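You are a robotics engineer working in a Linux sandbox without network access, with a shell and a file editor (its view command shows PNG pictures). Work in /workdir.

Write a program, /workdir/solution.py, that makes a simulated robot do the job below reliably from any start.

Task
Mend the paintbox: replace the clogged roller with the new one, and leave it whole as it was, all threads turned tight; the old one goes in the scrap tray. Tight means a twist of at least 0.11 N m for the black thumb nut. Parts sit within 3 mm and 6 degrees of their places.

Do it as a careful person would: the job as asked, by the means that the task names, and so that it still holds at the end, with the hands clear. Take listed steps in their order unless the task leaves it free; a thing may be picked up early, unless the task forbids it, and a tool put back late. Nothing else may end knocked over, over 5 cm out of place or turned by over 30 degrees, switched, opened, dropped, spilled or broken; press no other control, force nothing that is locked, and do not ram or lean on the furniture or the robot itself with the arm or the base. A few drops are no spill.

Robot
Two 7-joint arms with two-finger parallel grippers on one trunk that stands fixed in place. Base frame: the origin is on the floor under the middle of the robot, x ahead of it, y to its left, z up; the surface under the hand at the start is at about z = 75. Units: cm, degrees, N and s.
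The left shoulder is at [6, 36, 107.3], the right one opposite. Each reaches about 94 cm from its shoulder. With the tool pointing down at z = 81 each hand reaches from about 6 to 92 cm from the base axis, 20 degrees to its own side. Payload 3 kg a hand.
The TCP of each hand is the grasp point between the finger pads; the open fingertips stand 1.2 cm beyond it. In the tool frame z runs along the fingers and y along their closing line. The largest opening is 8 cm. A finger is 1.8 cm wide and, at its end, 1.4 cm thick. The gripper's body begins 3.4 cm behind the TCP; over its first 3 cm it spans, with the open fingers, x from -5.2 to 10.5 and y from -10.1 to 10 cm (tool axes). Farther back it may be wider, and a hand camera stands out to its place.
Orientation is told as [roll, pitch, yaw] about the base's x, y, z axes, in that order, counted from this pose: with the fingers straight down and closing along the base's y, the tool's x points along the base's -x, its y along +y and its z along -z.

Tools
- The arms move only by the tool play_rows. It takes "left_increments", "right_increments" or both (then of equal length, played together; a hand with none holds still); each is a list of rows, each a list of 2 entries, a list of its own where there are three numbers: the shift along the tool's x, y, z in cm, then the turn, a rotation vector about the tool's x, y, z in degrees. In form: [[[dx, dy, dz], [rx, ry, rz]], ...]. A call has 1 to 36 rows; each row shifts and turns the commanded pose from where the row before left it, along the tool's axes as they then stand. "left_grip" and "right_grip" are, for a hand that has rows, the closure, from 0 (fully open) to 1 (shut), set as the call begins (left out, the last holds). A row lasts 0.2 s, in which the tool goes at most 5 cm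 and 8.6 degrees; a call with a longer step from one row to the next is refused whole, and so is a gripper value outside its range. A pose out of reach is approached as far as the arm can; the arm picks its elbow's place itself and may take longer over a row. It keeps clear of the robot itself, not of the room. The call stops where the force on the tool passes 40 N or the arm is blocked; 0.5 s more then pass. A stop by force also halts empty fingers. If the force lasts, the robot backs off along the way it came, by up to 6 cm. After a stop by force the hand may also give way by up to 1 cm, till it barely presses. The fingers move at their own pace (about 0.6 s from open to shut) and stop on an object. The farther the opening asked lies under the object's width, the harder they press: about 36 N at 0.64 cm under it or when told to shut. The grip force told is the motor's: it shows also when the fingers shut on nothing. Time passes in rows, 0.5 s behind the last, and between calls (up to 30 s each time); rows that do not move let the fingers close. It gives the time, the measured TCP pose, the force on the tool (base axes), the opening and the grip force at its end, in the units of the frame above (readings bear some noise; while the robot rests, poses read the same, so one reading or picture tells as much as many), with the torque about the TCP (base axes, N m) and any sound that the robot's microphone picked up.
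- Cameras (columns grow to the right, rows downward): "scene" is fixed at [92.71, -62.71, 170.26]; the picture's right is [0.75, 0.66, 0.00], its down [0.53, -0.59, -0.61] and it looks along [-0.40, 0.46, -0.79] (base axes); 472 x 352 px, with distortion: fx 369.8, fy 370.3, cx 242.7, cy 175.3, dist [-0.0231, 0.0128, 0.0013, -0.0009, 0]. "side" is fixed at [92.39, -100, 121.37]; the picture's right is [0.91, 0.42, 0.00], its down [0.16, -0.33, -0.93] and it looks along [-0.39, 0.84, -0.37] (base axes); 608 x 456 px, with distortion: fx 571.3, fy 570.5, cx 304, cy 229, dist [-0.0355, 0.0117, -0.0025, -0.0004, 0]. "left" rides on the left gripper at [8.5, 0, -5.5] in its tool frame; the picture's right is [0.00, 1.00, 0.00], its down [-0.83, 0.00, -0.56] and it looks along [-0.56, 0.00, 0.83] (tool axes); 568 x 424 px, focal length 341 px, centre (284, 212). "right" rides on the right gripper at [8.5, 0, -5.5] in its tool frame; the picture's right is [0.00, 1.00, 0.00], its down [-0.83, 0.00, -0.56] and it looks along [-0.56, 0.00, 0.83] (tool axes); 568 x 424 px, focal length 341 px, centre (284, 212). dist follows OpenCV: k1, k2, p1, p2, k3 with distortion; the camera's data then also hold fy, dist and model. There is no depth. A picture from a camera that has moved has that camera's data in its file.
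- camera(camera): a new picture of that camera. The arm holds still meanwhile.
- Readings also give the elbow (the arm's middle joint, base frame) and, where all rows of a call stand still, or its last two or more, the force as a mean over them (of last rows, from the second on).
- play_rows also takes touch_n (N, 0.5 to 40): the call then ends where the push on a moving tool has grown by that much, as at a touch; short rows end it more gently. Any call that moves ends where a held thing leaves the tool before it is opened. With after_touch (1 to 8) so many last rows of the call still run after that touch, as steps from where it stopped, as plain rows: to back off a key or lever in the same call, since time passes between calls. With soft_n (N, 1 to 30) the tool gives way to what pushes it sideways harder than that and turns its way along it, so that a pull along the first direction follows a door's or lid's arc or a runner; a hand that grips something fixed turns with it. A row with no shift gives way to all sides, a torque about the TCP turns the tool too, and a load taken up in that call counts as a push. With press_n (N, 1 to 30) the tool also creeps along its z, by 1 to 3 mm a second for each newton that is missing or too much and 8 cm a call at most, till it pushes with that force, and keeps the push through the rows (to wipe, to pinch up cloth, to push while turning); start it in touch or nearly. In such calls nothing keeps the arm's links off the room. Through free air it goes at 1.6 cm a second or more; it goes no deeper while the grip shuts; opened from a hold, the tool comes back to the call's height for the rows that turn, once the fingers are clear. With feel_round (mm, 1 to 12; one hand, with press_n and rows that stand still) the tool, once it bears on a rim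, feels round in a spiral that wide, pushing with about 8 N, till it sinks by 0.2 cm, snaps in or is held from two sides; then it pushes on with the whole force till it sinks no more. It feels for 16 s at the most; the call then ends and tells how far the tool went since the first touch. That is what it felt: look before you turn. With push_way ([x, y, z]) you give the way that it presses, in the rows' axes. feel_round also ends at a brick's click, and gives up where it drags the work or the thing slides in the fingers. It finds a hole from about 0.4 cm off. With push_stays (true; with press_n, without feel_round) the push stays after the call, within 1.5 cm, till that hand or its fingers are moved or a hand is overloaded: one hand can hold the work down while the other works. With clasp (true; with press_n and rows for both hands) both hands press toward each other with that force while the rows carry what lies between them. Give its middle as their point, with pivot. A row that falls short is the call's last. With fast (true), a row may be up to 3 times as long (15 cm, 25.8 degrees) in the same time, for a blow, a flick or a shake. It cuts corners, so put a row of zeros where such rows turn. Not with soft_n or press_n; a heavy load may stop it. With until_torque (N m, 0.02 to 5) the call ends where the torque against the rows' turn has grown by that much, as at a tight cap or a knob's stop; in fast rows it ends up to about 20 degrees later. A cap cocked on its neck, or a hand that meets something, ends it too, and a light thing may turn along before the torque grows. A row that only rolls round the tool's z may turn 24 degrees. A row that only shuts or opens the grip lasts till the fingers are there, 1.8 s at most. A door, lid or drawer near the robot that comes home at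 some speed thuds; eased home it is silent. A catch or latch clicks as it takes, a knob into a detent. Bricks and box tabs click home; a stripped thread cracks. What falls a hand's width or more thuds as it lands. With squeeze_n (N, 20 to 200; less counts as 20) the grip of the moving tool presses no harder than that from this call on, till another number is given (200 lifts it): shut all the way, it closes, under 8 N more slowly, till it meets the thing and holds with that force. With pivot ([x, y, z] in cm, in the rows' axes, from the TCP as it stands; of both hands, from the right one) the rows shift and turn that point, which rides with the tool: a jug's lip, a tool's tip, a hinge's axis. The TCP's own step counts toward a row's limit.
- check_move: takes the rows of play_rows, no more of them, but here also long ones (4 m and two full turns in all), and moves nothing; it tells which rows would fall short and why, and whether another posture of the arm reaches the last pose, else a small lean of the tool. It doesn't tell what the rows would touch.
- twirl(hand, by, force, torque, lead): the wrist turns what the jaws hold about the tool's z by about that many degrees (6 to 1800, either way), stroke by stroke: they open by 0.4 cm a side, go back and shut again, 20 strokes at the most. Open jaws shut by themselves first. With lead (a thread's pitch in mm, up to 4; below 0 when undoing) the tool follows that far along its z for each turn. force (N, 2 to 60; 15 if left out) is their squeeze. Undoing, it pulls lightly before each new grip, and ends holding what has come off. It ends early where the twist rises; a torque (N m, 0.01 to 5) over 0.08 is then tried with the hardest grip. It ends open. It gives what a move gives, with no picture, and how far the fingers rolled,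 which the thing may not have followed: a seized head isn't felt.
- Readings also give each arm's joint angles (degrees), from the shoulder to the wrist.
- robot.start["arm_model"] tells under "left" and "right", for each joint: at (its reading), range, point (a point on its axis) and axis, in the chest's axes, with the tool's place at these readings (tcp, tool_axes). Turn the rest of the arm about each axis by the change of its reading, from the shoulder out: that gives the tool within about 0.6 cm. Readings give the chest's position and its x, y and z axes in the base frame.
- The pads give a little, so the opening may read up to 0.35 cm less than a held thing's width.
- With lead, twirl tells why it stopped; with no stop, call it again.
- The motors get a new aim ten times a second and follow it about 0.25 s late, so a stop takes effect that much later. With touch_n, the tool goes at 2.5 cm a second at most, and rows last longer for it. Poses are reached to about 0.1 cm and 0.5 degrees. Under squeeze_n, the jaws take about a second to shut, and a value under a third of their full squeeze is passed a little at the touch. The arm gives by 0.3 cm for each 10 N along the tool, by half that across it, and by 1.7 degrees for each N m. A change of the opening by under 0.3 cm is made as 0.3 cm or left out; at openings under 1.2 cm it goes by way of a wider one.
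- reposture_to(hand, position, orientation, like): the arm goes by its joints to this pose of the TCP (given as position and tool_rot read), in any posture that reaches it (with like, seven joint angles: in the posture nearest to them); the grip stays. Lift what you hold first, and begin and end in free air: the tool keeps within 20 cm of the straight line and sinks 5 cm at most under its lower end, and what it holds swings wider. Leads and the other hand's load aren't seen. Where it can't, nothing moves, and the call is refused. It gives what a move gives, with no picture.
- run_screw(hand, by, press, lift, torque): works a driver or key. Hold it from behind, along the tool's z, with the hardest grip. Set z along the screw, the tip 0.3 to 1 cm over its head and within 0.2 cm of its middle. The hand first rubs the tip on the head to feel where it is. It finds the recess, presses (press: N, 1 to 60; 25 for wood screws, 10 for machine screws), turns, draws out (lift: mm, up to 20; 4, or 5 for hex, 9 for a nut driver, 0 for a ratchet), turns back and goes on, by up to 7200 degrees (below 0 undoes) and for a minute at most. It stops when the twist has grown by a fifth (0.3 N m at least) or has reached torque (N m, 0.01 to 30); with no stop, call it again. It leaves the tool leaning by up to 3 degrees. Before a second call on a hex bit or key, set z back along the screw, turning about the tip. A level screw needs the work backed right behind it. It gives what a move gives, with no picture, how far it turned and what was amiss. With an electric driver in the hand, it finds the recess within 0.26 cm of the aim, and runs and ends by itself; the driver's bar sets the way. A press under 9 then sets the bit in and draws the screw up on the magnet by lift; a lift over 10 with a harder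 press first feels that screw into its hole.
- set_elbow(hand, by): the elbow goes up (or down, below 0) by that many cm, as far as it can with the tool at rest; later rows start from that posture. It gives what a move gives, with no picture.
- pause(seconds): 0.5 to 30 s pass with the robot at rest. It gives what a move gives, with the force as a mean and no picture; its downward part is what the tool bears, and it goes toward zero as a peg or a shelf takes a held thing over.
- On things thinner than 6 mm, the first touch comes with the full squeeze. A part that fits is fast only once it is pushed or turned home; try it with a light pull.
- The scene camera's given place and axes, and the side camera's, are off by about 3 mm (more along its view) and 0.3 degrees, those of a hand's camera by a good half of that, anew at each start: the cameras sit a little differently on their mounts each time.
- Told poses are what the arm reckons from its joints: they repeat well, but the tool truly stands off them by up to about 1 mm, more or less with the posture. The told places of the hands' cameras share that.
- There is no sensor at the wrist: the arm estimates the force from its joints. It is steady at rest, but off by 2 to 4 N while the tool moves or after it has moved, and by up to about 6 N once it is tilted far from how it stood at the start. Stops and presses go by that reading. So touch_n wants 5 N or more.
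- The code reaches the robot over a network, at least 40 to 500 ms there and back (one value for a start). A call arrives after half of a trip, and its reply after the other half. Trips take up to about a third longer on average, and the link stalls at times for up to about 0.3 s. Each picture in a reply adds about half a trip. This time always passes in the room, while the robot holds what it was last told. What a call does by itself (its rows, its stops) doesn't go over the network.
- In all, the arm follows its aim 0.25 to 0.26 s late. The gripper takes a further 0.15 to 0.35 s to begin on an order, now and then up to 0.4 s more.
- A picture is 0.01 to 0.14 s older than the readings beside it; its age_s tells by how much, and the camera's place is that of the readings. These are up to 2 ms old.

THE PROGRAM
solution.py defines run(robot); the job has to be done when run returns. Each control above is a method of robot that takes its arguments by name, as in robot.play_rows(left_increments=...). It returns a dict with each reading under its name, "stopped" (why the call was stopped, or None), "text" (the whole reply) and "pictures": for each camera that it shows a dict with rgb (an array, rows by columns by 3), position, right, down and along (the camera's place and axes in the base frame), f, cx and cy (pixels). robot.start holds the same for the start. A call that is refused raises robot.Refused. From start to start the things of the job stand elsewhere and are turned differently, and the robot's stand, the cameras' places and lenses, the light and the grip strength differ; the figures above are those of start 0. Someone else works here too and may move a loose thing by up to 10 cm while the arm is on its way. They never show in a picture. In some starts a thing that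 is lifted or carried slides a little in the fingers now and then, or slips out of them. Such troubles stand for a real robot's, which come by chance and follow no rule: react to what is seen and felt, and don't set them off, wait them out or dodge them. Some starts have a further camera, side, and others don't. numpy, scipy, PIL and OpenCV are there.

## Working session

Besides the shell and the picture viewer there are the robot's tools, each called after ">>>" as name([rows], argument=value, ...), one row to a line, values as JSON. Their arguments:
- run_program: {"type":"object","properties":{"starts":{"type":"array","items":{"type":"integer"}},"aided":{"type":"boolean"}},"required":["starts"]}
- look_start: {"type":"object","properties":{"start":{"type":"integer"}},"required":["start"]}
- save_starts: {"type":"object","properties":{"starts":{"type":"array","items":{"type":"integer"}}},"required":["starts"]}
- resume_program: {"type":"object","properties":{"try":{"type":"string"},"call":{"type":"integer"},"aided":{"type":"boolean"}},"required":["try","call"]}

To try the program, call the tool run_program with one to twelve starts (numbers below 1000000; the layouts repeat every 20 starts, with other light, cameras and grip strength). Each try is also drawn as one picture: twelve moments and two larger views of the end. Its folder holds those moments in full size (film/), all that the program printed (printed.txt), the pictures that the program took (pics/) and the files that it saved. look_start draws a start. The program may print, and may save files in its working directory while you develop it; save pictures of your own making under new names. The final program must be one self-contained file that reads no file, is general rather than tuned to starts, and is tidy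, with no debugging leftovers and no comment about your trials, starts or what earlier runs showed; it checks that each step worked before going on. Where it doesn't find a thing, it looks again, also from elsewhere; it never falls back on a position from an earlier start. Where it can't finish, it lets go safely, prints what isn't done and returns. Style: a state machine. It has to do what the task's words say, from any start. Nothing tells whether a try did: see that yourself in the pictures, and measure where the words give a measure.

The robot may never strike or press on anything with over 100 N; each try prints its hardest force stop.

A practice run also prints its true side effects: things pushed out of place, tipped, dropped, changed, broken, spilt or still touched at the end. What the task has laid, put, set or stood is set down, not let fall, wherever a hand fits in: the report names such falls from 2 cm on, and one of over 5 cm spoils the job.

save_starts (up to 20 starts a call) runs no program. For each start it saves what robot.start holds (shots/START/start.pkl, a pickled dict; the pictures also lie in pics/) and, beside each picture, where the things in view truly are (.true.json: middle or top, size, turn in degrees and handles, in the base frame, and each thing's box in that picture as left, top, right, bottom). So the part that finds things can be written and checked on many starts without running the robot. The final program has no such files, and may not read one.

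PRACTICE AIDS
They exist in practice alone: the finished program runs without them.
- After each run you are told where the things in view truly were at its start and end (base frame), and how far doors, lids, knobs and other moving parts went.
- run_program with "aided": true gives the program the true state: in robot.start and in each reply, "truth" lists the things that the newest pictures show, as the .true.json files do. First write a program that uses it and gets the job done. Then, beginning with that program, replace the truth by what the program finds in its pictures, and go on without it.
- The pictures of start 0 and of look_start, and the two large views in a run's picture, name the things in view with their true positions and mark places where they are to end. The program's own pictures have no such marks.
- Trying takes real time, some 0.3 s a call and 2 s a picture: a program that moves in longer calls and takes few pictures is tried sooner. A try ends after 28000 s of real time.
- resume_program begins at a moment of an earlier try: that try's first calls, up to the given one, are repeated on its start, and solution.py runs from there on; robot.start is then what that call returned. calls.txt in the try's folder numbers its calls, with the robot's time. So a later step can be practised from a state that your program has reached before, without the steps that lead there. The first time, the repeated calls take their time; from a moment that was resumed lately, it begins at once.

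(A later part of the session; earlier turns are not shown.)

>>> run_program(starts=[132,133,134,135,136,137,138,139,140,141,142,143])

```text
start 132: the program ran to its end; ended at 1148 s after 744 calls; force stops 0; side effects: none; picture: runs/033_start132/film.png
truly, at the start (base frame, cm): paintbox middle [39.2, 6.6, 77.8], turned 116.0 degrees; new roller middle [54.2, -3.9, 77.7], turned 99.0 degrees; roller cover middle [39.2, 6.6, 80.0], turned 116.0 degrees; black thumb nut middle [41.6, 1.9, 80.2], turned 116.0 degrees; black thumb nut middle [36.9, 11.2, 80.2], turned 116.0 degrees; clogged roller middle [39.2, 6.6, 78.4], turned 116.0 degrees; scrap tin top [39.8, 28.8, 75.4], turned -116.0 degrees; rivet press ram middle [69.0, 35.0, 89.5], slid to -0.0 (shut 0.0, open 2.6); rivet press lever middle [72.8, 38.4, 103.9], turned to -0.0 degrees (shut 0.0, open 55.0); nylon mallet middle [64.3, 46.3, 77.0], turned -1.0 degrees; brown whisker middle [58.8, 25.4, 75.6], turned -62.0 degrees; scrap tray middle [39.8, 28.8, 76.4], turned -116.0 degrees; crooked brown whisker middle [60.9, 25.9, 75.6], turned 144.0 degrees; hot stamp press middle [67.2, 58.5, 86.2], turned 90.0 degrees; hot stamp ram middle [70.0, 58.5, 87.2], slid to -0.0 (shut 0.0, open 2.6); brown nose middle [60.1, 23.1, 75.5], turned 96.0 degrees
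truly, at the end (base frame, cm): paintbox middle [39.3, 6.5, 77.8], turned 116.0 degrees; new roller middle [39.2, 6.4, 78.4], turned 117.0 degrees; roller cover middle [39.2, 6.5, 80.0], turned 116.0 degrees; black thumb nut middle [41.6, 1.8, 80.2], turned 127.0 degrees; black thumb nut middle [37.0, 11.1, 80.2], turned -44.0 degrees; clogged roller middle [39.6, 28.8, 77.0], turned -161.0 degrees; scrap tin top [39.8, 28.8, 75.4], turned -116.0 degrees; leaflet middle [40.0, -38.7, 88.3], turned -95.0 degrees; rivet press lever middle [72.8, 38.4, 103.9], turned to -0.0 degrees (shut 0.0, open 55.0)
truly, parts that move: rivet press ram slides from 0 (shut) to 26 (open) mm: -0 at the start, -0 to -0 on the way, -0 at the end; rivet press lever turns from 0 (shut) to 55 (open) degrees: -0 at the start, -0 to -0 on the way, -0 at the end; hot stamp ram slides from 0 (shut) to 26 (open) mm: -0 at the start, -0 to -0 on the way, -0 at the end
The paintbox is mended.

start 133: the program ran to its end; ended at 987 s after 647 calls; force stops 0; side effects: none; picture: runs/033_start133/film.png
truly, at the start (base frame, cm): paintbox middle [51.7, -6.8, 77.8], turned 134.0 degrees; new roller middle [61.0, -20.9, 77.7], turned 95.0 degrees; roller cover middle [51.7, -6.8, 80.0], turned 134.0 degrees; black thumb nut middle [55.3, -10.6, 80.2], turned 134.0 degrees; black thumb nut middle [48.1, -3.0, 80.2], turned 134.0 degrees; clogged roller middle [51.7, -6.8, 78.4], turned 134.0 degrees; scrap tin top [49.0, 12.3, 75.4], turned -76.0 degrees; rivet press ram middle [74.0, 25.0, 89.5], slid to -0.0 (shut 0.0, open 2.6); rivet press lever middle [77.8, 28.4, 103.9], turned to -0.0 degrees (shut 0.0, open 55.0); brown whisker middle [63.8, 15.5,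 75.6], turned -62.0 degrees; brown nose middle [65.1, 13.1, 75.5], turned 96.0 degrees; crooked brown whisker middle [65.9, 15.9, 75.6], turned 144.0 degrees; brown whisker middle [64.4, 10.5, 75.6], turned 74.0 degrees; brown cat holder middle [64.3, 13.0, 75.3], turned 96.0 degrees; brown whisker middle [66.3, 10.7, 75.6], turned -62.0 degrees; scrap tray middle [49.0, 12.3, 76.4], turned -76.0 degrees
truly, at the end (base frame, cm): paintbox middle [51.8, -6.8, 77.8], turned 134.0 degrees; new roller middle [51.7, -6.9, 78.4], turned 134.0 degrees; roller cover middle [51.7, -6.9, 80.0], turned 134.0 degrees; black thumb nut middle [55.4, -10.6, 80.2], turned 107.0 degrees; black thumb nut middle [48.2, -3.1, 80.2], turned -163.0 degrees; clogged roller middle [49.3, 12.5, 77.0], turned 15.0 degrees; scrap tin top [49.0, 12.3, 75.4], turned -76.0 degrees; leaflet middle [44.7, -47.8, 88.3], turned -92.0 degrees
truly, parts that move: rivet press ram slides from 0 (shut) to 26 (open) mm: -0 at the start, -0 to -0 on the way, -0 at the end; rivet press lever turns from 0 (shut) to 55 (open) degrees: -0 at the start, -0 to -0 on the way, -0 at the end; hot stamp lever turns from 0 (shut) to 55 (open) degrees: -0 at the start, -0 to -0 on the way, -0 at the end
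Trouble in state set_down: the new roller met something 0.6 cm too high
The paintbox is mended.

start 134: the program ran to its end; ended at 899 s after 640 calls; force stops 0; side effects: none; picture: runs/033_start134/film.png
truly, at the start (base frame, cm): paintbox middle [54.5, 3.0, 77.8], turned 57.0 degrees; new roller middle [62.3, -13.2, 77.7], turned 112.0 degrees; roller cover middle [54.5, 3.0, 80.0], turned 57.0 degrees; black thumb nut middle [51.7, -1.4, 80.2], turned 57.0 degrees; black thumb nut middle [57.3, 7.4, 80.2], turned 57.0 degrees; clogged roller middle [54.5, 3.0, 78.4], turned 57.0 degrees; scrap tin top [47.4, 30.0, 75.4], turned -92.0 degrees; rivet press ram middle [74.0, 35.0, 89.5], slid to -0.0 (shut 0.0, open 2.6); rivet press lever middle [77.8, 38.4, 103.9], turned to -0.0 degrees (shut 0.0, open 55.0); scrap tray middle [47.4, 30.0, 76.4], turned -92.0 degrees; leaflet middle [45.4, -38.9, 88.3], turned -90.0 degrees; brown whisker middle [63.8, 25.5, 75.6], turned -62.0 degrees; crooked brown whisker middle [65.9, 25.9, 75.6], turned 144.0 degrees; brown nose middle [65.1, 23.1, 75.5], turned 96.0 degrees; nylon mallet middle [69.3, 46.4, 77.0], turned -1.0 degrees; brown cat holder middle [64.3, 23.0, 75.3], turned 96.0 degrees
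truly, at the end (base frame, cm): paintbox middle [54.4, 3.1, 77.8], turned 58.0 degrees; new roller middle [54.5, 3.0, 78.4], turned 57.0 degrees; roller cover middle [54.4, 3.2, 80.0], turned 58.0 degrees; black thumb nut middle [51.6, -1.3, 80.2], turned 43.0 degrees; black thumb nut middle [57.2, 7.5, 80.2], turned 67.0 degrees; clogged roller middle [47.7, 30.1, 77.0], turned 43.0 degrees; scrap tin top [47.4, 30.0, 75.4], turned -92.0 degrees; leaflet middle [45.4, -38.9, 88.3], turned -90.0 degrees
truly, parts that move: rivet press ram slides from 0 (shut) to 26 (open) mm: -0 at the start, -0 to -0 on the way, -0 at the end; rivet press lever turns from 0 (shut) to 55 (open) degrees: -0 at the start, -0 to -0 on the way, -0 at the end
The paintbox is mended.

start 135: the program ran to its end; ended at 1000 s after 664 calls; force stops 0; side effects: none; picture: runs/033_start135/film.png
truly, at the start (base frame, cm): paintbox middle [48.7, 7.1, 77.8], turned 47.0 degrees; new roller middle [51.7, -11.1, 77.7], turned 52.0 degrees; roller cover middle [48.7, 7.1, 80.0], turned 47.0 degrees; black thumb nut middle [45.1, 3.3, 80.2], turned 47.0 degrees; black thumb nut middle [52.2, 10.9, 80.2], turned 47.0 degrees; clogged roller middle [48.7, 7.1, 78.4], turned 47.0 degrees; scrap tin top [41.4, 28.0, 75.4], turned -62.0 degrees; rivet press lever middle [72.8, 38.4, 103.9], turned to -0.0 degrees (shut 0.0, open 55.0); rivet press ram middle [69.0, 35.0, 89.5], slid to -0.0 (shut 0.0, open 2.6); brown whisker middle [58.8, 25.4, 75.6], turned -62.0 degrees; crooked brown whisker middle [60.9, 25.9, 75.6], turned 144.0 degrees; brown nose middle [60.1, 23.1, 75.5], turned 96.0 degrees; brown cat holder middle [59.4, 23.0, 75.3], turned 96.0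 degrees; brown whisker middle [59.4, 20.5, 75.6], turned 74.0 degrees; brown whisker middle [61.3, 20.7, 75.6], turned -62.0 degrees; nylon mallet middle [64.3, 46.3, 77.0], turned -1.0 degrees
truly, at the end (base frame, cm): paintbox middle [48.1, 7.1, 77.8], turned 49.0 degrees; new roller middle [48.0, 7.1, 78.4], turned 49.0 degrees; roller cover middle [48.2, 7.1, 80.0], turned 49.0 degrees; black thumb nut middle [44.7, 3.1, 80.2], turned 53.0 degrees; black thumb nut middle [51.5, 11.0, 80.2], turned 141.0 degrees; clogged roller middle [41.2, 28.3, 77.0], turned 163.0 degrees; scrap tin top [41.4, 28.0, 75.4], turned -62.0 degrees; leaflet middle [43.7, -41.8, 88.3], turned -90.0 degrees; rivet press lever middle [72.8, 38.4, 103.9], turned to -0.0 degrees (shut 0.0, open 55.0)
truly, parts that move: rivet press lever turns from 0 (shut) to 55 (open) degrees: -0 at the start, -0 to -0 on the way, -0 at the end; rivet press ram slides from 0 (shut) to 26 (open) mm: -0 at the start, -0 to -0 on the way, -0 at the end
The paintbox is mended.

start 136: the program ran to its end; ended at 985 s after 677 calls; force stops 0; side effects: none; picture: runs/033_start136/film.png
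truly, at the start (base frame, cm): paintbox middle [40.5, -6.1, 77.8], turned 131.0 degrees; new roller middle [57.6, -22.0, 77.7], turned 82.0 degrees; roller cover middle [40.5, -6.1, 80.0], turned 131.0 degrees; black thumb nut middle [43.9, -10.1, 80.2], turned 131.0 degrees; black thumb nut middle [37.1, -2.2, 80.2], turned 131.0 degrees; clogged roller middle [40.5, -6.1, 78.4], turned 131.0 degrees; scrap tin top [45.3, 11.1, 75.4], turned -89.0 degrees; rivet press lever middle [72.8, 23.4, 103.9], turned to -0.0 degrees (shut 0.0, open 55.0); rivet press ram middle [69.0, 20.0, 89.5], slid to -0.0 (shut 0.0, open 2.6); hot stamp ram middle [70.0, 43.5, 87.2], slid to -0.0 (shut 0.0, open 2.6); hot stamp lever middle [71.9, 47.6, 105.0], turned to -0.0 degrees (shut 0.0, open 55.0); nylon mallet middle [64.3, 31.3, 77.0], turned -1.0 degrees; crooked brown whisker middle [60.9, 10.9, 75.6], turned 144.0 degrees; brown whisker middle [58.8, 10.4, 75.6], turned -62.0 degrees; hot stamp press middle [67.2, 43.5, 86.2], turned 90.0 degrees; brown nose middle [60.1, 8.1, 75.5], turned 96.0 degrees
truly, at the end (base frame, cm): paintbox middle [40.4, -6.0, 77.8], turned 131.0 degrees; new roller middle [40.4, -6.1, 78.4], turned 131.0 degrees; roller cover middle [40.3, -6.1, 80.0], turned 131.0 degrees; black thumb nut middle [43.8, -10.0, 80.2], turned 143.0 degrees; black thumb nut middle [37.0, -2.1, 80.2], turned 145.0 degrees; clogged roller middle [45.4, 11.2, 77.0], turned 1.0 degrees; scrap tin top [45.3, 11.1, 75.4], turned -89.0 degrees; leaflet middle [41.4, -54.6, 88.3], turned -84.0 degrees; hot stamp lever middle [71.9, 47.6, 105.0], turned to -0.0 degrees (shut 0.0, open 55.0); hot stamp press plug middle [55.0, 71.8, 92.0], turned 0.0 degrees
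truly, parts that move: rivet press lever turns from 0 (shut) to 55 (open) degrees: -0 at the start, -0 to -0 on the way, -0 at the end; rivet press ram slides from 0 (shut) to 26 (open) mm: -0 at the start, -0 to -0 on the way, -0 at the end; hot stamp ram slides from 0 (shut) to 26 (open) mm: -0 at the start, -0 to -0 on the way, -0 at the end; hot stamp lever turns from 0 (shut) to 55 (open) degrees: -0 at the start, -0 to -0 on the way, -0 at the end
Trouble in state calibrate: the paintbox isn't where it was
The paintbox is mended.

start 137: the program ran to its end; ended at 1065 s after 633 calls; force stops 0; side effects: none; picture: runs/033_start137/film.png
truly, at the start (base frame, cm): paintbox middle [44.4, -1.6, 77.8], turned 104.0 degrees; new roller middle [57.7, -17.5, 77.7], turned 81.0 degrees; roller cover middle [44.4, -1.6, 80.0], turned 104.0 degrees; black thumb nut middle [45.7, -6.6, 80.2], turned 104.0 degrees; black thumb nut middle [43.1, 3.4, 80.2], turned 104.0 degrees; clogged roller middle [44.4, -1.6, 78.4], turned 104.0 degrees; scrap tin top [44.1, 19.9, 75.4], turned -77.0 degrees; rivet press lever middle [72.8, 28.4, 103.9], turned to -0.0 degrees (shut 0.0, open 55.0); rivet press ram middle [69.0, 25.0, 89.5], slid to -0.0 (shut 0.0, open 2.6); hot stamp lever middle [71.9, 52.6, 105.0], turned to -0.0 degrees (shut 0.0, open 55.0); hot stamp ram middle [70.0, 48.5, 87.2], slid to -0.0 (shut 0.0, open 2.6); nylon mallet middle [64.3, 36.4, 77.0], turned -1.0 degrees; hot stamp press middle [67.2, 48.5, 86.2], turned 90.0 degrees; crooked brown whisker middle [60.9, 15.9, 75.6], turned 144.0 degrees; brown whisker middle [58.8, 15.5, 75.6], turned -62.0 degrees; brown nose middle [60.1, 13.1, 75.5], turned 96.0 degrees
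truly, at the end (base frame, cm): paintbox middle [44.3, -1.5, 77.8], turned 104.0 degrees; new roller middle [44.3, -1.6, 78.4], turned 104.0 degrees; roller cover middle [44.3, -1.5, 80.0], turned 105.0 degrees; black thumb nut middle [45.6, -6.6, 80.2], turned 111.0 degrees; black thumb nut middle [43.0, 3.5, 80.2], turned -135.0 degrees; clogged roller middle [44.2, 19.9, 77.0], turned -32.0 degrees; scrap tin top [44.1, 19.9, 75.4], turned -77.0 degrees; leaflet middle [38.5, -50.1, 88.3], turned -87.0 degrees; hot stamp lever middle [71.9, 52.6, 105.0], turned to -0.0 degrees (shut 0.0, open 55.0)
truly, parts that move: rivet press lever turns from 0 (shut) to 55 (open) degrees: -0 at the start, -0 to -0 on the way, -0 at the end; rivet press ram slides from 0 (shut) to 26 (open) mm: -0 at the start, -0 to -0 on the way, -0 at the end; hot stamp lever turns from 0 (shut) to 55 (open) degrees: -0 at the start, -0 to -0 on the way, -0 at the end; hot stamp ram slides from 0 (shut) to 26 (open) mm: -0 at the start, -0 to -0 on the way, -0 at the end
The paintbox is mended.

start 138: the program ran to its end; ended at 964 s after 680 calls; force stops 0; side effects: none; picture: runs/033_start138/film.png
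truly, at the start (base frame, cm): paintbox middle [55.4, 4.7, 77.8], turned 54.0 degrees; new roller middle [59.6, -10.0, 77.7], turned 75.0 degrees; roller cover middle [55.4, 4.7, 80.0], turned 54.0 degrees; black thumb nut middle [52.3, 0.5, 80.2], turned 54.0 degrees; black thumb nut middle [58.4, 8.9, 80.2], turned 54.0 degrees; clogged roller middle [55.4, 4.7, 78.4], turned 54.0 degrees; scrap tin top [40.2, 24.5, 75.4], turned -81.0 degrees; roller rest middle [59.6, -10.0, 76.4], turned 75.0 degrees; leaflet middle [44.3, -40.4, 88.3], turned -84.0 degrees; scrap tray middle [40.2, 24.5, 76.4], turned -81.0 degrees; rivet press lever middle [77.8, 38.4, 103.9], turned to -0.0 degrees (shut 0.0, open 55.0); rivet press ram middle [74.0, 35.0, 89.5], slid to -0.0 (shut 0.0, open 2.6); brown whisker middle [63.8, 25.5, 75.6], turned -62.0 degrees; brown whisker middle [64.4, 20.5, 75.6], turned 74.0 degrees; brown nose middle [65.1, 23.1, 75.5], turned 96.0 degrees; brown cat holder middle [64.3, 23.0, 75.3], turned 96.0 degrees
truly, at the end (base frame, cm): paintbox middle [55.3, 4.7, 77.8], turned 54.0 degrees; new roller middle [55.3, 4.7, 78.4], turned 54.0 degrees; roller cover middle [55.4, 4.8, 80.0], turned 54.0 degrees; black thumb nut middle [52.2, 0.5, 80.2], turned 72.0 degrees; black thumb nut middle [58.4, 8.9, 80.2], turned 154.0 degrees; clogged roller middle [40.7, 24.6, 77.0], turned -35.0 degrees; scrap tin top [40.2, 24.5, 75.4], turned -81.0 degrees; leaflet middle [44.3, -40.4, 88.3], turned -84.0 degrees
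truly, parts that move: rivet press lever turns from 0 (shut) to 55 (open) degrees: -0 at the start, -0 to -0 on the way, -0 at the end; rivet press ram slides from 0 (shut) to 26 (open) mm: -0 at the start, -0 to -0 on the way, -0 at the end
The paintbox is mended.

start 139: the program ran to its end; ended at 907 s after 630 calls; force stops 0; side effects: none; picture: runs/033_start139/film.png
truly, at the start (base frame, cm): paintbox middle [51.3, -3.8, 77.8], turned 113.0 degrees; new roller middle [53.7, -18.8, 77.7], turned 68.0 degrees; roller cover middle [51.3, -3.8, 80.0], turned 113.0 degrees; black thumb nut middle [53.4, -8.5, 80.2], turned 113.0 degrees; black thumb nut middle [49.3, 1.0, 80.2], turned 113.0 degrees; clogged roller middle [51.3, -3.8, 78.4], turned 113.0 degrees; scrap tin top [41.1, 18.3, 75.4], turned -76.0 degrees; rivet press lever middle [72.8, 28.4, 103.9], turned to -0.0 degrees (shut 0.0, open 55.0); rivet press ram middle [69.0, 25.0, 89.5], slid to -0.0 (shut 0.0, open 2.6); crooked brown whisker middle [60.9, 15.9, 75.6], turned 144.0 degrees; brown whisker middle [58.8, 15.5, 75.6], turned -62.0 degrees; brown nose middle [60.1, 13.1, 75.5], turned 96.0 degrees; brown whisker middle [61.3, 10.7, 75.6], turned -62.0 degrees; brown whisker middle [59.4, 10.5, 75.6], turned 74.0 degrees; brown cat holder middle [59.3, 13.0, 75.3], turned 96.0 degrees; roller rest middle [53.7, -18.8, 76.4], turned 68.0 degrees
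truly, at the end (base frame, cm): paintbox middle [51.3, -3.7, 77.8], turned 113.0 degrees; new roller middle [51.2, -3.7, 78.4], turned 113.0 degrees; roller cover middle [51.2, -3.7, 80.0], turned 113.0 degrees; black thumb nut middle [53.3, -8.5, 80.2], turned -154.0 degrees; black thumb nut middle [49.3, 1.1, 80.2], turned -158.0 degrees; clogged roller middle [41.1, 18.5, 77.0], turned 15.0 degrees; scrap tin top [41.1, 18.3, 75.4], turned -76.0 degrees; leaflet middle [41.6, -49.4, 88.3], turned -93.0 degrees; hot stamp lever middle [71.9, 52.6, 105.0], turned to -0.0 degrees (shut 0.0, open 55.0)
truly, parts that move: rivet press lever turns from 0 (shut) to 55 (open) degrees: -0 at the start, -0 to -0 on the way, -0 at the end; rivet press ram slides from 0 (shut) to 26 (open) mm: -0 at the start, -0 to -0 on the way, -0 at the end; hot stamp lever turns from 0 (shut) to 55 (open) degrees: -0 at the start, -0 to -0 on the way, -0 at the end
The paintbox is mended.

start 140: the program ran to its end; ended at 1007 s after 672 calls; force stops 0; side effects: none; picture: runs/033_start140/film.png
truly, at the start (base frame, cm): paintbox middle [48.9, 2.5, 77.8], turned 44.0 degrees; new roller middle [56.2, -17.4, 77.7], turned 81.0 degrees; roller cover middle [48.9, 2.5, 80.0], turned 44.0 degrees; black thumb nut middle [45.2, -1.1, 80.2], turned 44.0 degrees; black thumb nut middle [52.6, 6.2, 80.2], turned 44.0 degrees; clogged roller middle [48.9, 2.5, 78.4], turned 44.0 degrees; scrap tin top [39.8, 23.3, 75.4], turned -59.0 degrees; rivet press lever middle [72.8, 33.4, 103.9], turned to -0.0 degrees (shut 0.0, open 55.0); rivet press ram middle [69.0, 30.0, 89.5], slid to -0.0 (shut 0.0, open 2.6); roller rest middle [56.2, -17.4, 76.4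], turned 81.0 degrees; hot stamp lever middle [71.9, 57.6, 105.0], turned to -0.0 degrees (shut 0.0, open 55.0); crooked brown whisker middle [60.9, 20.9, 75.6], turned 144.0 degrees; brown whisker middle [58.8, 20.5, 75.6], turned -62.0 degrees; leather patch middle [68.7, -10.3, 75.6], turned 105.0 degrees; leather patch middle [68.7, -10.5, 75.4], turned 107.0 degrees; leather patch middle [68.8, -10.1, 75.3], turned 104.0 degrees
truly, at the end (base frame, cm): paintbox middle [48.9, 2.6, 77.8], turned 44.0 degrees; new roller middle [48.8, 2.7, 78.4], turned 45.0 degrees; roller cover middle [48.9, 2.7, 80.0], turned 44.0 degrees; black thumb nut middle [45.1, -1.0, 80.2], turned 141.0 degrees; black thumb nut middle [52.6, 6.3, 80.2], turned 143.0 degrees; clogged roller middle [40.0, 23.7, 77.0], turned 167.0 degrees; scrap tin top [39.8, 23.3, 75.4], turned -59.0 degrees; leaflet middle [42.7, -44.7, 88.3], turned -88.0 degrees; hot stamp lever middle [71.9, 57.6, 105.0], turned to -0.0 degrees (shut 0.0, open 55.0); rivet press lever middle [72.8, 33.4, 103.9], turned to -0.0 degrees (shut 0.0, open 55.0)
truly, parts that move: rivet press lever turns from 0 (shut) to 55 (open) degrees: -0 at the start, -0 to -0 on the way, -0 at the end; rivet press ram slides from 0 (shut) to 26 (open) mm: -0 at the start, -0 to -0 on the way, -0 at the end; hot stamp lever turns from 0 (shut) to 55 (open) degrees: -0 at the start, -0 to -0 on the way, -0 at the end
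The paintbox is mended.

start 141: the program ran to its end; ended at 912 s after 641 calls; force stops 0; side effects: none; picture: runs/033_start141/film.png
truly, at the start (base frame, cm): paintbox middle [35.5, 9.0, 77.8], turned 72.0 degrees; new roller middle [55.7, -1.5, 77.7], turned 95.0 degrees; roller cover middle [35.5, 9.0, 80.0], turned 72.0 degrees; black thumb nut middle [33.9, 4.1, 80.2], turned 72.0 degrees; black thumb nut middle [37.1, 14.0, 80.2], turned 72.0 degrees; clogged roller middle [35.5, 9.0, 78.4], turned 72.0 degrees; scrap tin top [41.9, 29.9, 75.4], turned -85.0 degrees; rivet press lever middle [72.8, 43.4, 103.9], turned to -0.0 degrees (shut 0.0, open 55.0); rivet press ram middle [69.0, 40.0, 89.5], slid to -0.0 (shut 0.0, open 2.6); scrap tray middle [41.9, 29.9, 76.4], turned -85.0 degrees; brown whisker middle [58.8, 30.4, 75.6], turned -62.0 degrees; brown nose middle [60.1, 28.1, 75.5], turned 96.0 degrees; brown whisker middle [59.4, 25.5, 75.6], turned 74.0 degrees; crooked brown whisker middle [60.9, 30.9, 75.6], turned 144.0 degrees; brown cat holder middle [59.4, 28.0, 75.3], turned 96.0 degrees; brown whisker middle [61.3, 25.7, 75.6], turned -62.0 degrees
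truly, at the end (base frame, cm): paintbox middle [35.4, 9.0, 77.8], turned 72.0 degrees; new roller middle [35.5, 9.0, 78.4], turned 72.0 degrees; roller cover middle [35.4, 9.0, 80.0], turned 72.0 degrees; black thumb nut middle [33.8, 4.0, 80.2], turned -11.0 degrees; black thumb nut middle [37.0, 13.9, 80.2], turned 51.0 degrees; clogged roller middle [42.0, 30.2, 77.0], turned 140.0 degrees; scrap tin top [41.9, 29.9, 75.4], turned -85.0 degrees; leaflet middle [38.8, -31.1, 88.3], turned -91.0 degrees; rivet press lever middle [72.8, 43.4, 103.9], turned to -0.0 degrees (shut 0.0, open 55.0)
truly, parts that move: rivet press lever turns from 0 (shut) to 55 (open) degrees: -0 at the start, -0 to -0 on the way, -0 at the end; rivet press ram slides from 0 (shut) to 26 (open) mm: -0 at the start, -0 to -0 on the way, -0 at the end
The paintbox is mended.

start 142: the program ran to its end; ended at 1451 s after 809 calls; force stops 0; side effects: none; picture: runs/033_start142/film.png
truly, at the start (base frame, cm): paintbox middle [47.2, 4.0, 77.8], turned 101.0 degrees; new roller middle [52.8, -11.7, 77.7], turned 90.0 degrees; roller cover middle [47.2, 4.0, 80.0], turned 101.0 degrees; black thumb nut middle [48.2, -1.1, 80.2], turned 101.0 degrees; black thumb nut middle [46.2, 9.1, 80.2], turned 101.0 degrees; clogged roller middle [47.2, 4.0, 78.4], turned 101.0 degrees; scrap tin top [35.2, 23.3, 75.4], turned -102.0 degrees; rivet press lever middle [72.8, 38.4, 103.9], turned to -0.0 degrees (shut 0.0, open 55.0); rivet press ram middle [69.0, 35.0, 89.5], slid to -0.0 (shut 0.0, open 2.6); roller rest middle [52.8, -11.7, 76.4], turned 90.0 degrees; leaflet middle [41.1, -40.9, 88.3], turned -86.0 degrees; brown whisker middle [58.8, 25.4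, 75.6], turned -62.0 degrees; crooked brown whisker middle [60.9, 25.9, 75.6], turned 144.0 degrees; brown nose middle [60.1, 23.1, 75.5], turned 96.0 degrees; brown whisker middle [59.4, 20.5, 75.6], turned 74.0 degrees; brown cat holder middle [59.4, 23.0, 75.3], turned 96.0 degrees
truly, at the end (base frame, cm): paintbox middle [47.2, 3.8, 77.8], turned 101.0 degrees; new roller middle [47.2, 3.8, 78.4], turned 101.0 degrees; roller cover middle [47.2, 3.8, 80.0], turned 101.0 degrees; black thumb nut middle [48.2, -1.3, 80.2], turned 67.0 degrees; black thumb nut middle [46.2, 8.9, 80.2], turned 168.0 degrees; clogged roller middle [34.9, 23.4, 77.0], turned -148.0 degrees; scrap tin top [35.2, 23.3, 75.4], turned -102.0 degrees; leaflet middle [41.1, -40.9, 88.3], turned -86.0 degrees; rivet press lever middle [72.8, 38.4, 103.9], turned to -0.0 degrees (shut 0.0, open 55.0)
truly, parts that move: rivet press lever turns from 0 (shut) to 55 (open) degrees: -0 at the start, -0 to -0 on the way, -0 at the end; rivet press ram slides from 0 (shut) to 26 (open) mm: -0 at the start, -0 to -0 on the way, -0 at the end; hot stamp lever turns from 0 (shut) to 55 (open) degrees: -0 at the start, -0 to -0 on the way, -0 at the end
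Trouble in state carry: stopped in row 11 (left hand): the held thing left the tool; the commanded pose is now the measured one
Trouble in state approach: the cover isn't where it was
Trouble in state lift: stopped in row 3 (right hand): the held thing left the tool; the commanded pose is now the measured one
The paintbox is mended.

start 143: the program ran to its end; ended at 932 s after 677 calls; force stops 0; side effects: none; picture: runs/033_start143/film.png
truly, at the start (base frame, cm): paintbox middle [44.7, -5.4, 77.8], turned 78.0 degrees; new roller middle [56.6, -15.7, 77.7], turned 69.0 degrees; roller cover middle [44.7, -5.4, 80.0], turned 78.0 degrees; black thumb nut middle [43.7, -10.5, 80.2], turned 78.0 degrees; black thumb nut middle [45.7, -0.3, 80.2], turned 78.0 degrees; clogged roller middle [44.7, -5.4, 78.4], turned 78.0 degrees; scrap tin top [44.7, 14.5, 75.4], turned -76.0 degrees; rivet press lever middle [72.8, 28.4, 103.9], turned to -0.0 degrees (shut 0.0, open 55.0); rivet press ram middle [69.0, 25.0, 89.5], slid to -0.0 (shut 0.0, open 2.6); hot stamp lever middle [71.9, 52.6, 105.0], turned to -0.0 degrees (shut 0.0, open 55.0); leaflet middle [40.3, -50.7, 88.3], turned -88.0 degrees; hot stamp ram middle [70.0, 48.5, 87.2], slid to -0.0 (shut 0.0, open 2.6); roller rest middle [56.6, -15.7, 76.4], turned 69.0 degrees; nylon mallet middle [64.3, 36.4, 77.0], turned -1.0 degrees; hot stamp press middle [67.2, 48.5, 86.2], turned 90.0 degrees; crooked brown whisker middle [60.9, 15.9, 75.6], turned 144.0 degrees
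truly, at the end (base frame, cm): paintbox middle [44.8, -5.4, 77.8], turned 78.0 degrees; new roller middle [44.7, -5.3, 78.4], turned 79.0 degrees; roller cover middle [44.8, -5.3, 80.0], turned 78.0 degrees; black thumb nut middle [43.8, -10.4, 80.2], turned 174.0 degrees; black thumb nut middle [45.9, -0.3, 80.2], turned 84.0 degrees; clogged roller middle [44.8, 14.7, 77.0], turned 14.0 degrees; scrap tin top [44.7, 14.5, 75.4], turned -76.0 degrees; leaflet middle [40.3, -50.7, 88.3], turned -88.0 degrees; hot stamp lever middle [71.9, 52.6, 105.0], turned to -0.0 degrees (shut 0.0, open 55.0)
truly, parts that move: rivet press lever turns from 0 (shut) to 55 (open) degrees: -0 at the start, -0 to -0 on the way, -0 at the end; rivet press ram slides from 0 (shut) to 26 (open) mm: -0 at the start, -0 to -0 on the way, -0 at the end; hot stamp lever turns from 0 (shut) to 55 (open) degrees: -0 at the start, -0 to -0 on the way, -0 at the end; hot stamp ram slides from 0 (shut) to 26 (open) mm: -0 at the start, -0 to -0 on the way, -0 at the end
The paintbox is mended.
```

```bash
cd /workdir && md5sum solution.py tmp/final_033.py && wc -l solution.py && ls runs | tail -15 && ls runs/033_start142 && cat runs/033_start142/printed.txt | tail -40
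```

```text
4a84ba5baef44fb075f8230c8cd67a8e  solution.py
4a84ba5baef44fb075f8230c8cd67a8e  tmp/final_033.py
1769 solution.py
032_start129
032_start130
032_start131
033_start132
033_start133
033_start134
033_start135
033_start136
033_start137
033_start138
033_start139
033_start140
033_start141
033_start142
033_start143
calls.txt
film
film.png
pics
printed.txt
solution.py
Trouble in state carry: stopped in row 11 (left hand): the held thing left the tool; the commanded pose is now the measured one
Trouble in state approach: the cover isn't where it was
Trouble in state lift: stopped in row 3 (right hand): the held thing left the tool; the commanded pose is now the measured one
The paintbox is mended.
```

```bash
cd /workdir && for d in runs/033_start*; do echo "== $d"; cat $d/printed.txt | tail -8; done; grep -nE "open\(|pickle|imwrite|truth|np\.load|np\.save|import " solution.py
```

```text
== runs/033_start132
The paintbox is mended.
== runs/033_start133
Trouble in state set_down: the new roller met something 0.6 cm too high
The paintbox is mended.
== runs/033_start134
The paintbox is mended.
== runs/033_start135
The paintbox is mended.
== runs/033_start136
Trouble in state calibrate: the paintbox isn't where it was
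The paintbox is mended.
== runs/033_start137
The paintbox is mended.
== runs/033_start138
The paintbox is mended.
== runs/033_start139
The paintbox is mended.
== runs/033_start140
The paintbox is mended.
== runs/033_start141
The paintbox is mended.
== runs/033_start142
Trouble in state carry: stopped in row 11 (left hand): the held thing left the tool; the commanded pose is now the measured one
Trouble in state approach: the cover isn't where it was
Trouble in state lift: stopped in row 3 (right hand): the held thing left the tool; the commanded pose is now the measured one
The paintbox is mended.
== runs/033_start143
The paintbox is mended.
7:import collections
8:import itertools
9:import math
11:import cv2
12:import numpy as np
861:    def open(self, opening):
1418:            arm.open(part.OPENING)
1490:        arm.open(nut.OPENING)
1508:        arm.open(nut.OPENING)
1518:        arm.open(nut.OPENING)
1587:        arm.open(nut.OPENING)
1599:        arm.open(part.OPENING)
1638:            arm.open(part.OPENING)
1763:            arm.open(self.part.OPENING)
```

View /workdir/runs/033_start142/film.png

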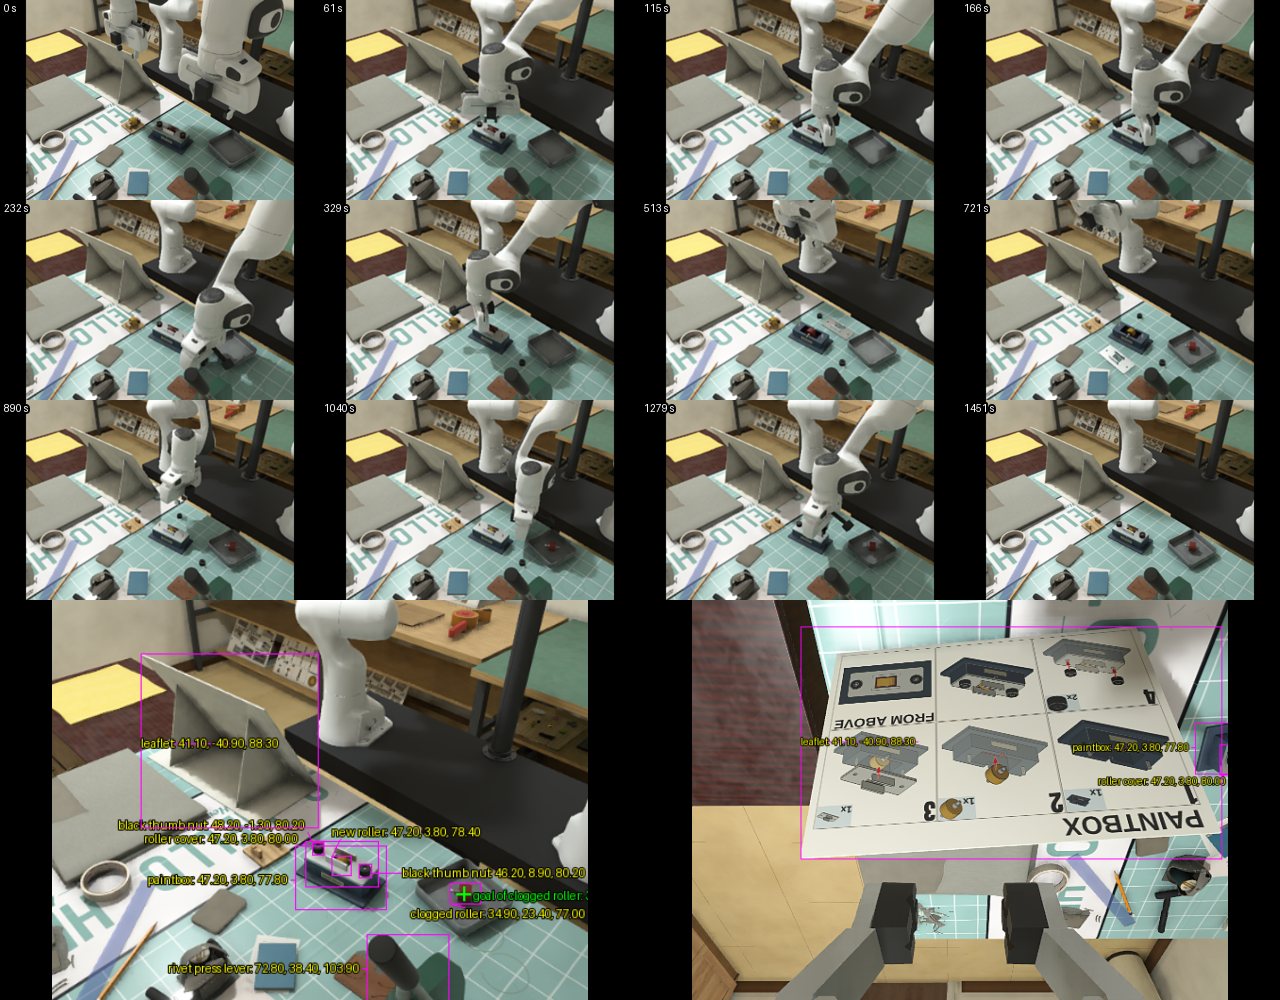

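```bash
cd /workdir && wc -l runs/033_start142/calls.txt && grep -n -i "left the tool" runs/033_start142/calls.txt; sed -n 1,12p runs/033_start142/calls.txt | cut -c1-220; ls runs/033_start142/pics | head -80
```

```text
809 runs/033_start142/calls.txt
1 3.3 s play_rows
2 6.9 s play_rows
3 9.5 s play_rows
4 10.5 s play_rows
5 10.8 s camera
6 13.6 s play_rows
7 28.5 s play_rows
8 29.4 s play_rows
9 29.7 s camera
10 32.4 s play_rows
11 49.0 s play_rows
12 50.8 s play_rows
000_left.json
000_left.png
000_right.json
000_right.png
000_scene.json
000_scene.png
000_side.json
000_side.png
006_left.json
006_left.png
012_right.json
012_right.png
017_left.json
017_left.png
025_left.json
025_left.png
028_left.json
028_left.png
032_left.json
032_left.png
035_left.json
035_left.png
042_left.json
042_left.png
047_left.json
047_left.png
053_left.json
053_left.png
060_left.json
060_left.png
068_left.json
068_left.png
075_left.json
075_left.png
083_left.json
083_left.png
090_left.json
090_left.png
097_left.json
097_left.png
104_left.json
104_left.png
112_left.json
112_left.png
119_left.json
119_left.png
126_left.json
126_left.png
132_left.json
132_left.png
137_left.json
137_left.png
144_left.json
144_left.png
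147_left.json
147_left.png
153_left.json
153_left.png
157_left.json
157_left.png
163_left.json
163_left.png
169_left.json
169_left.png
176_left.json
176_left.png
183_left.json
183_left.png
189_left.json
189_left.png
196_left.json
196_left.png
203_left.json
203_left.png
209_left.json
209_left.png
216_left.json
216_left.png
222_left.json
222_left.png
```

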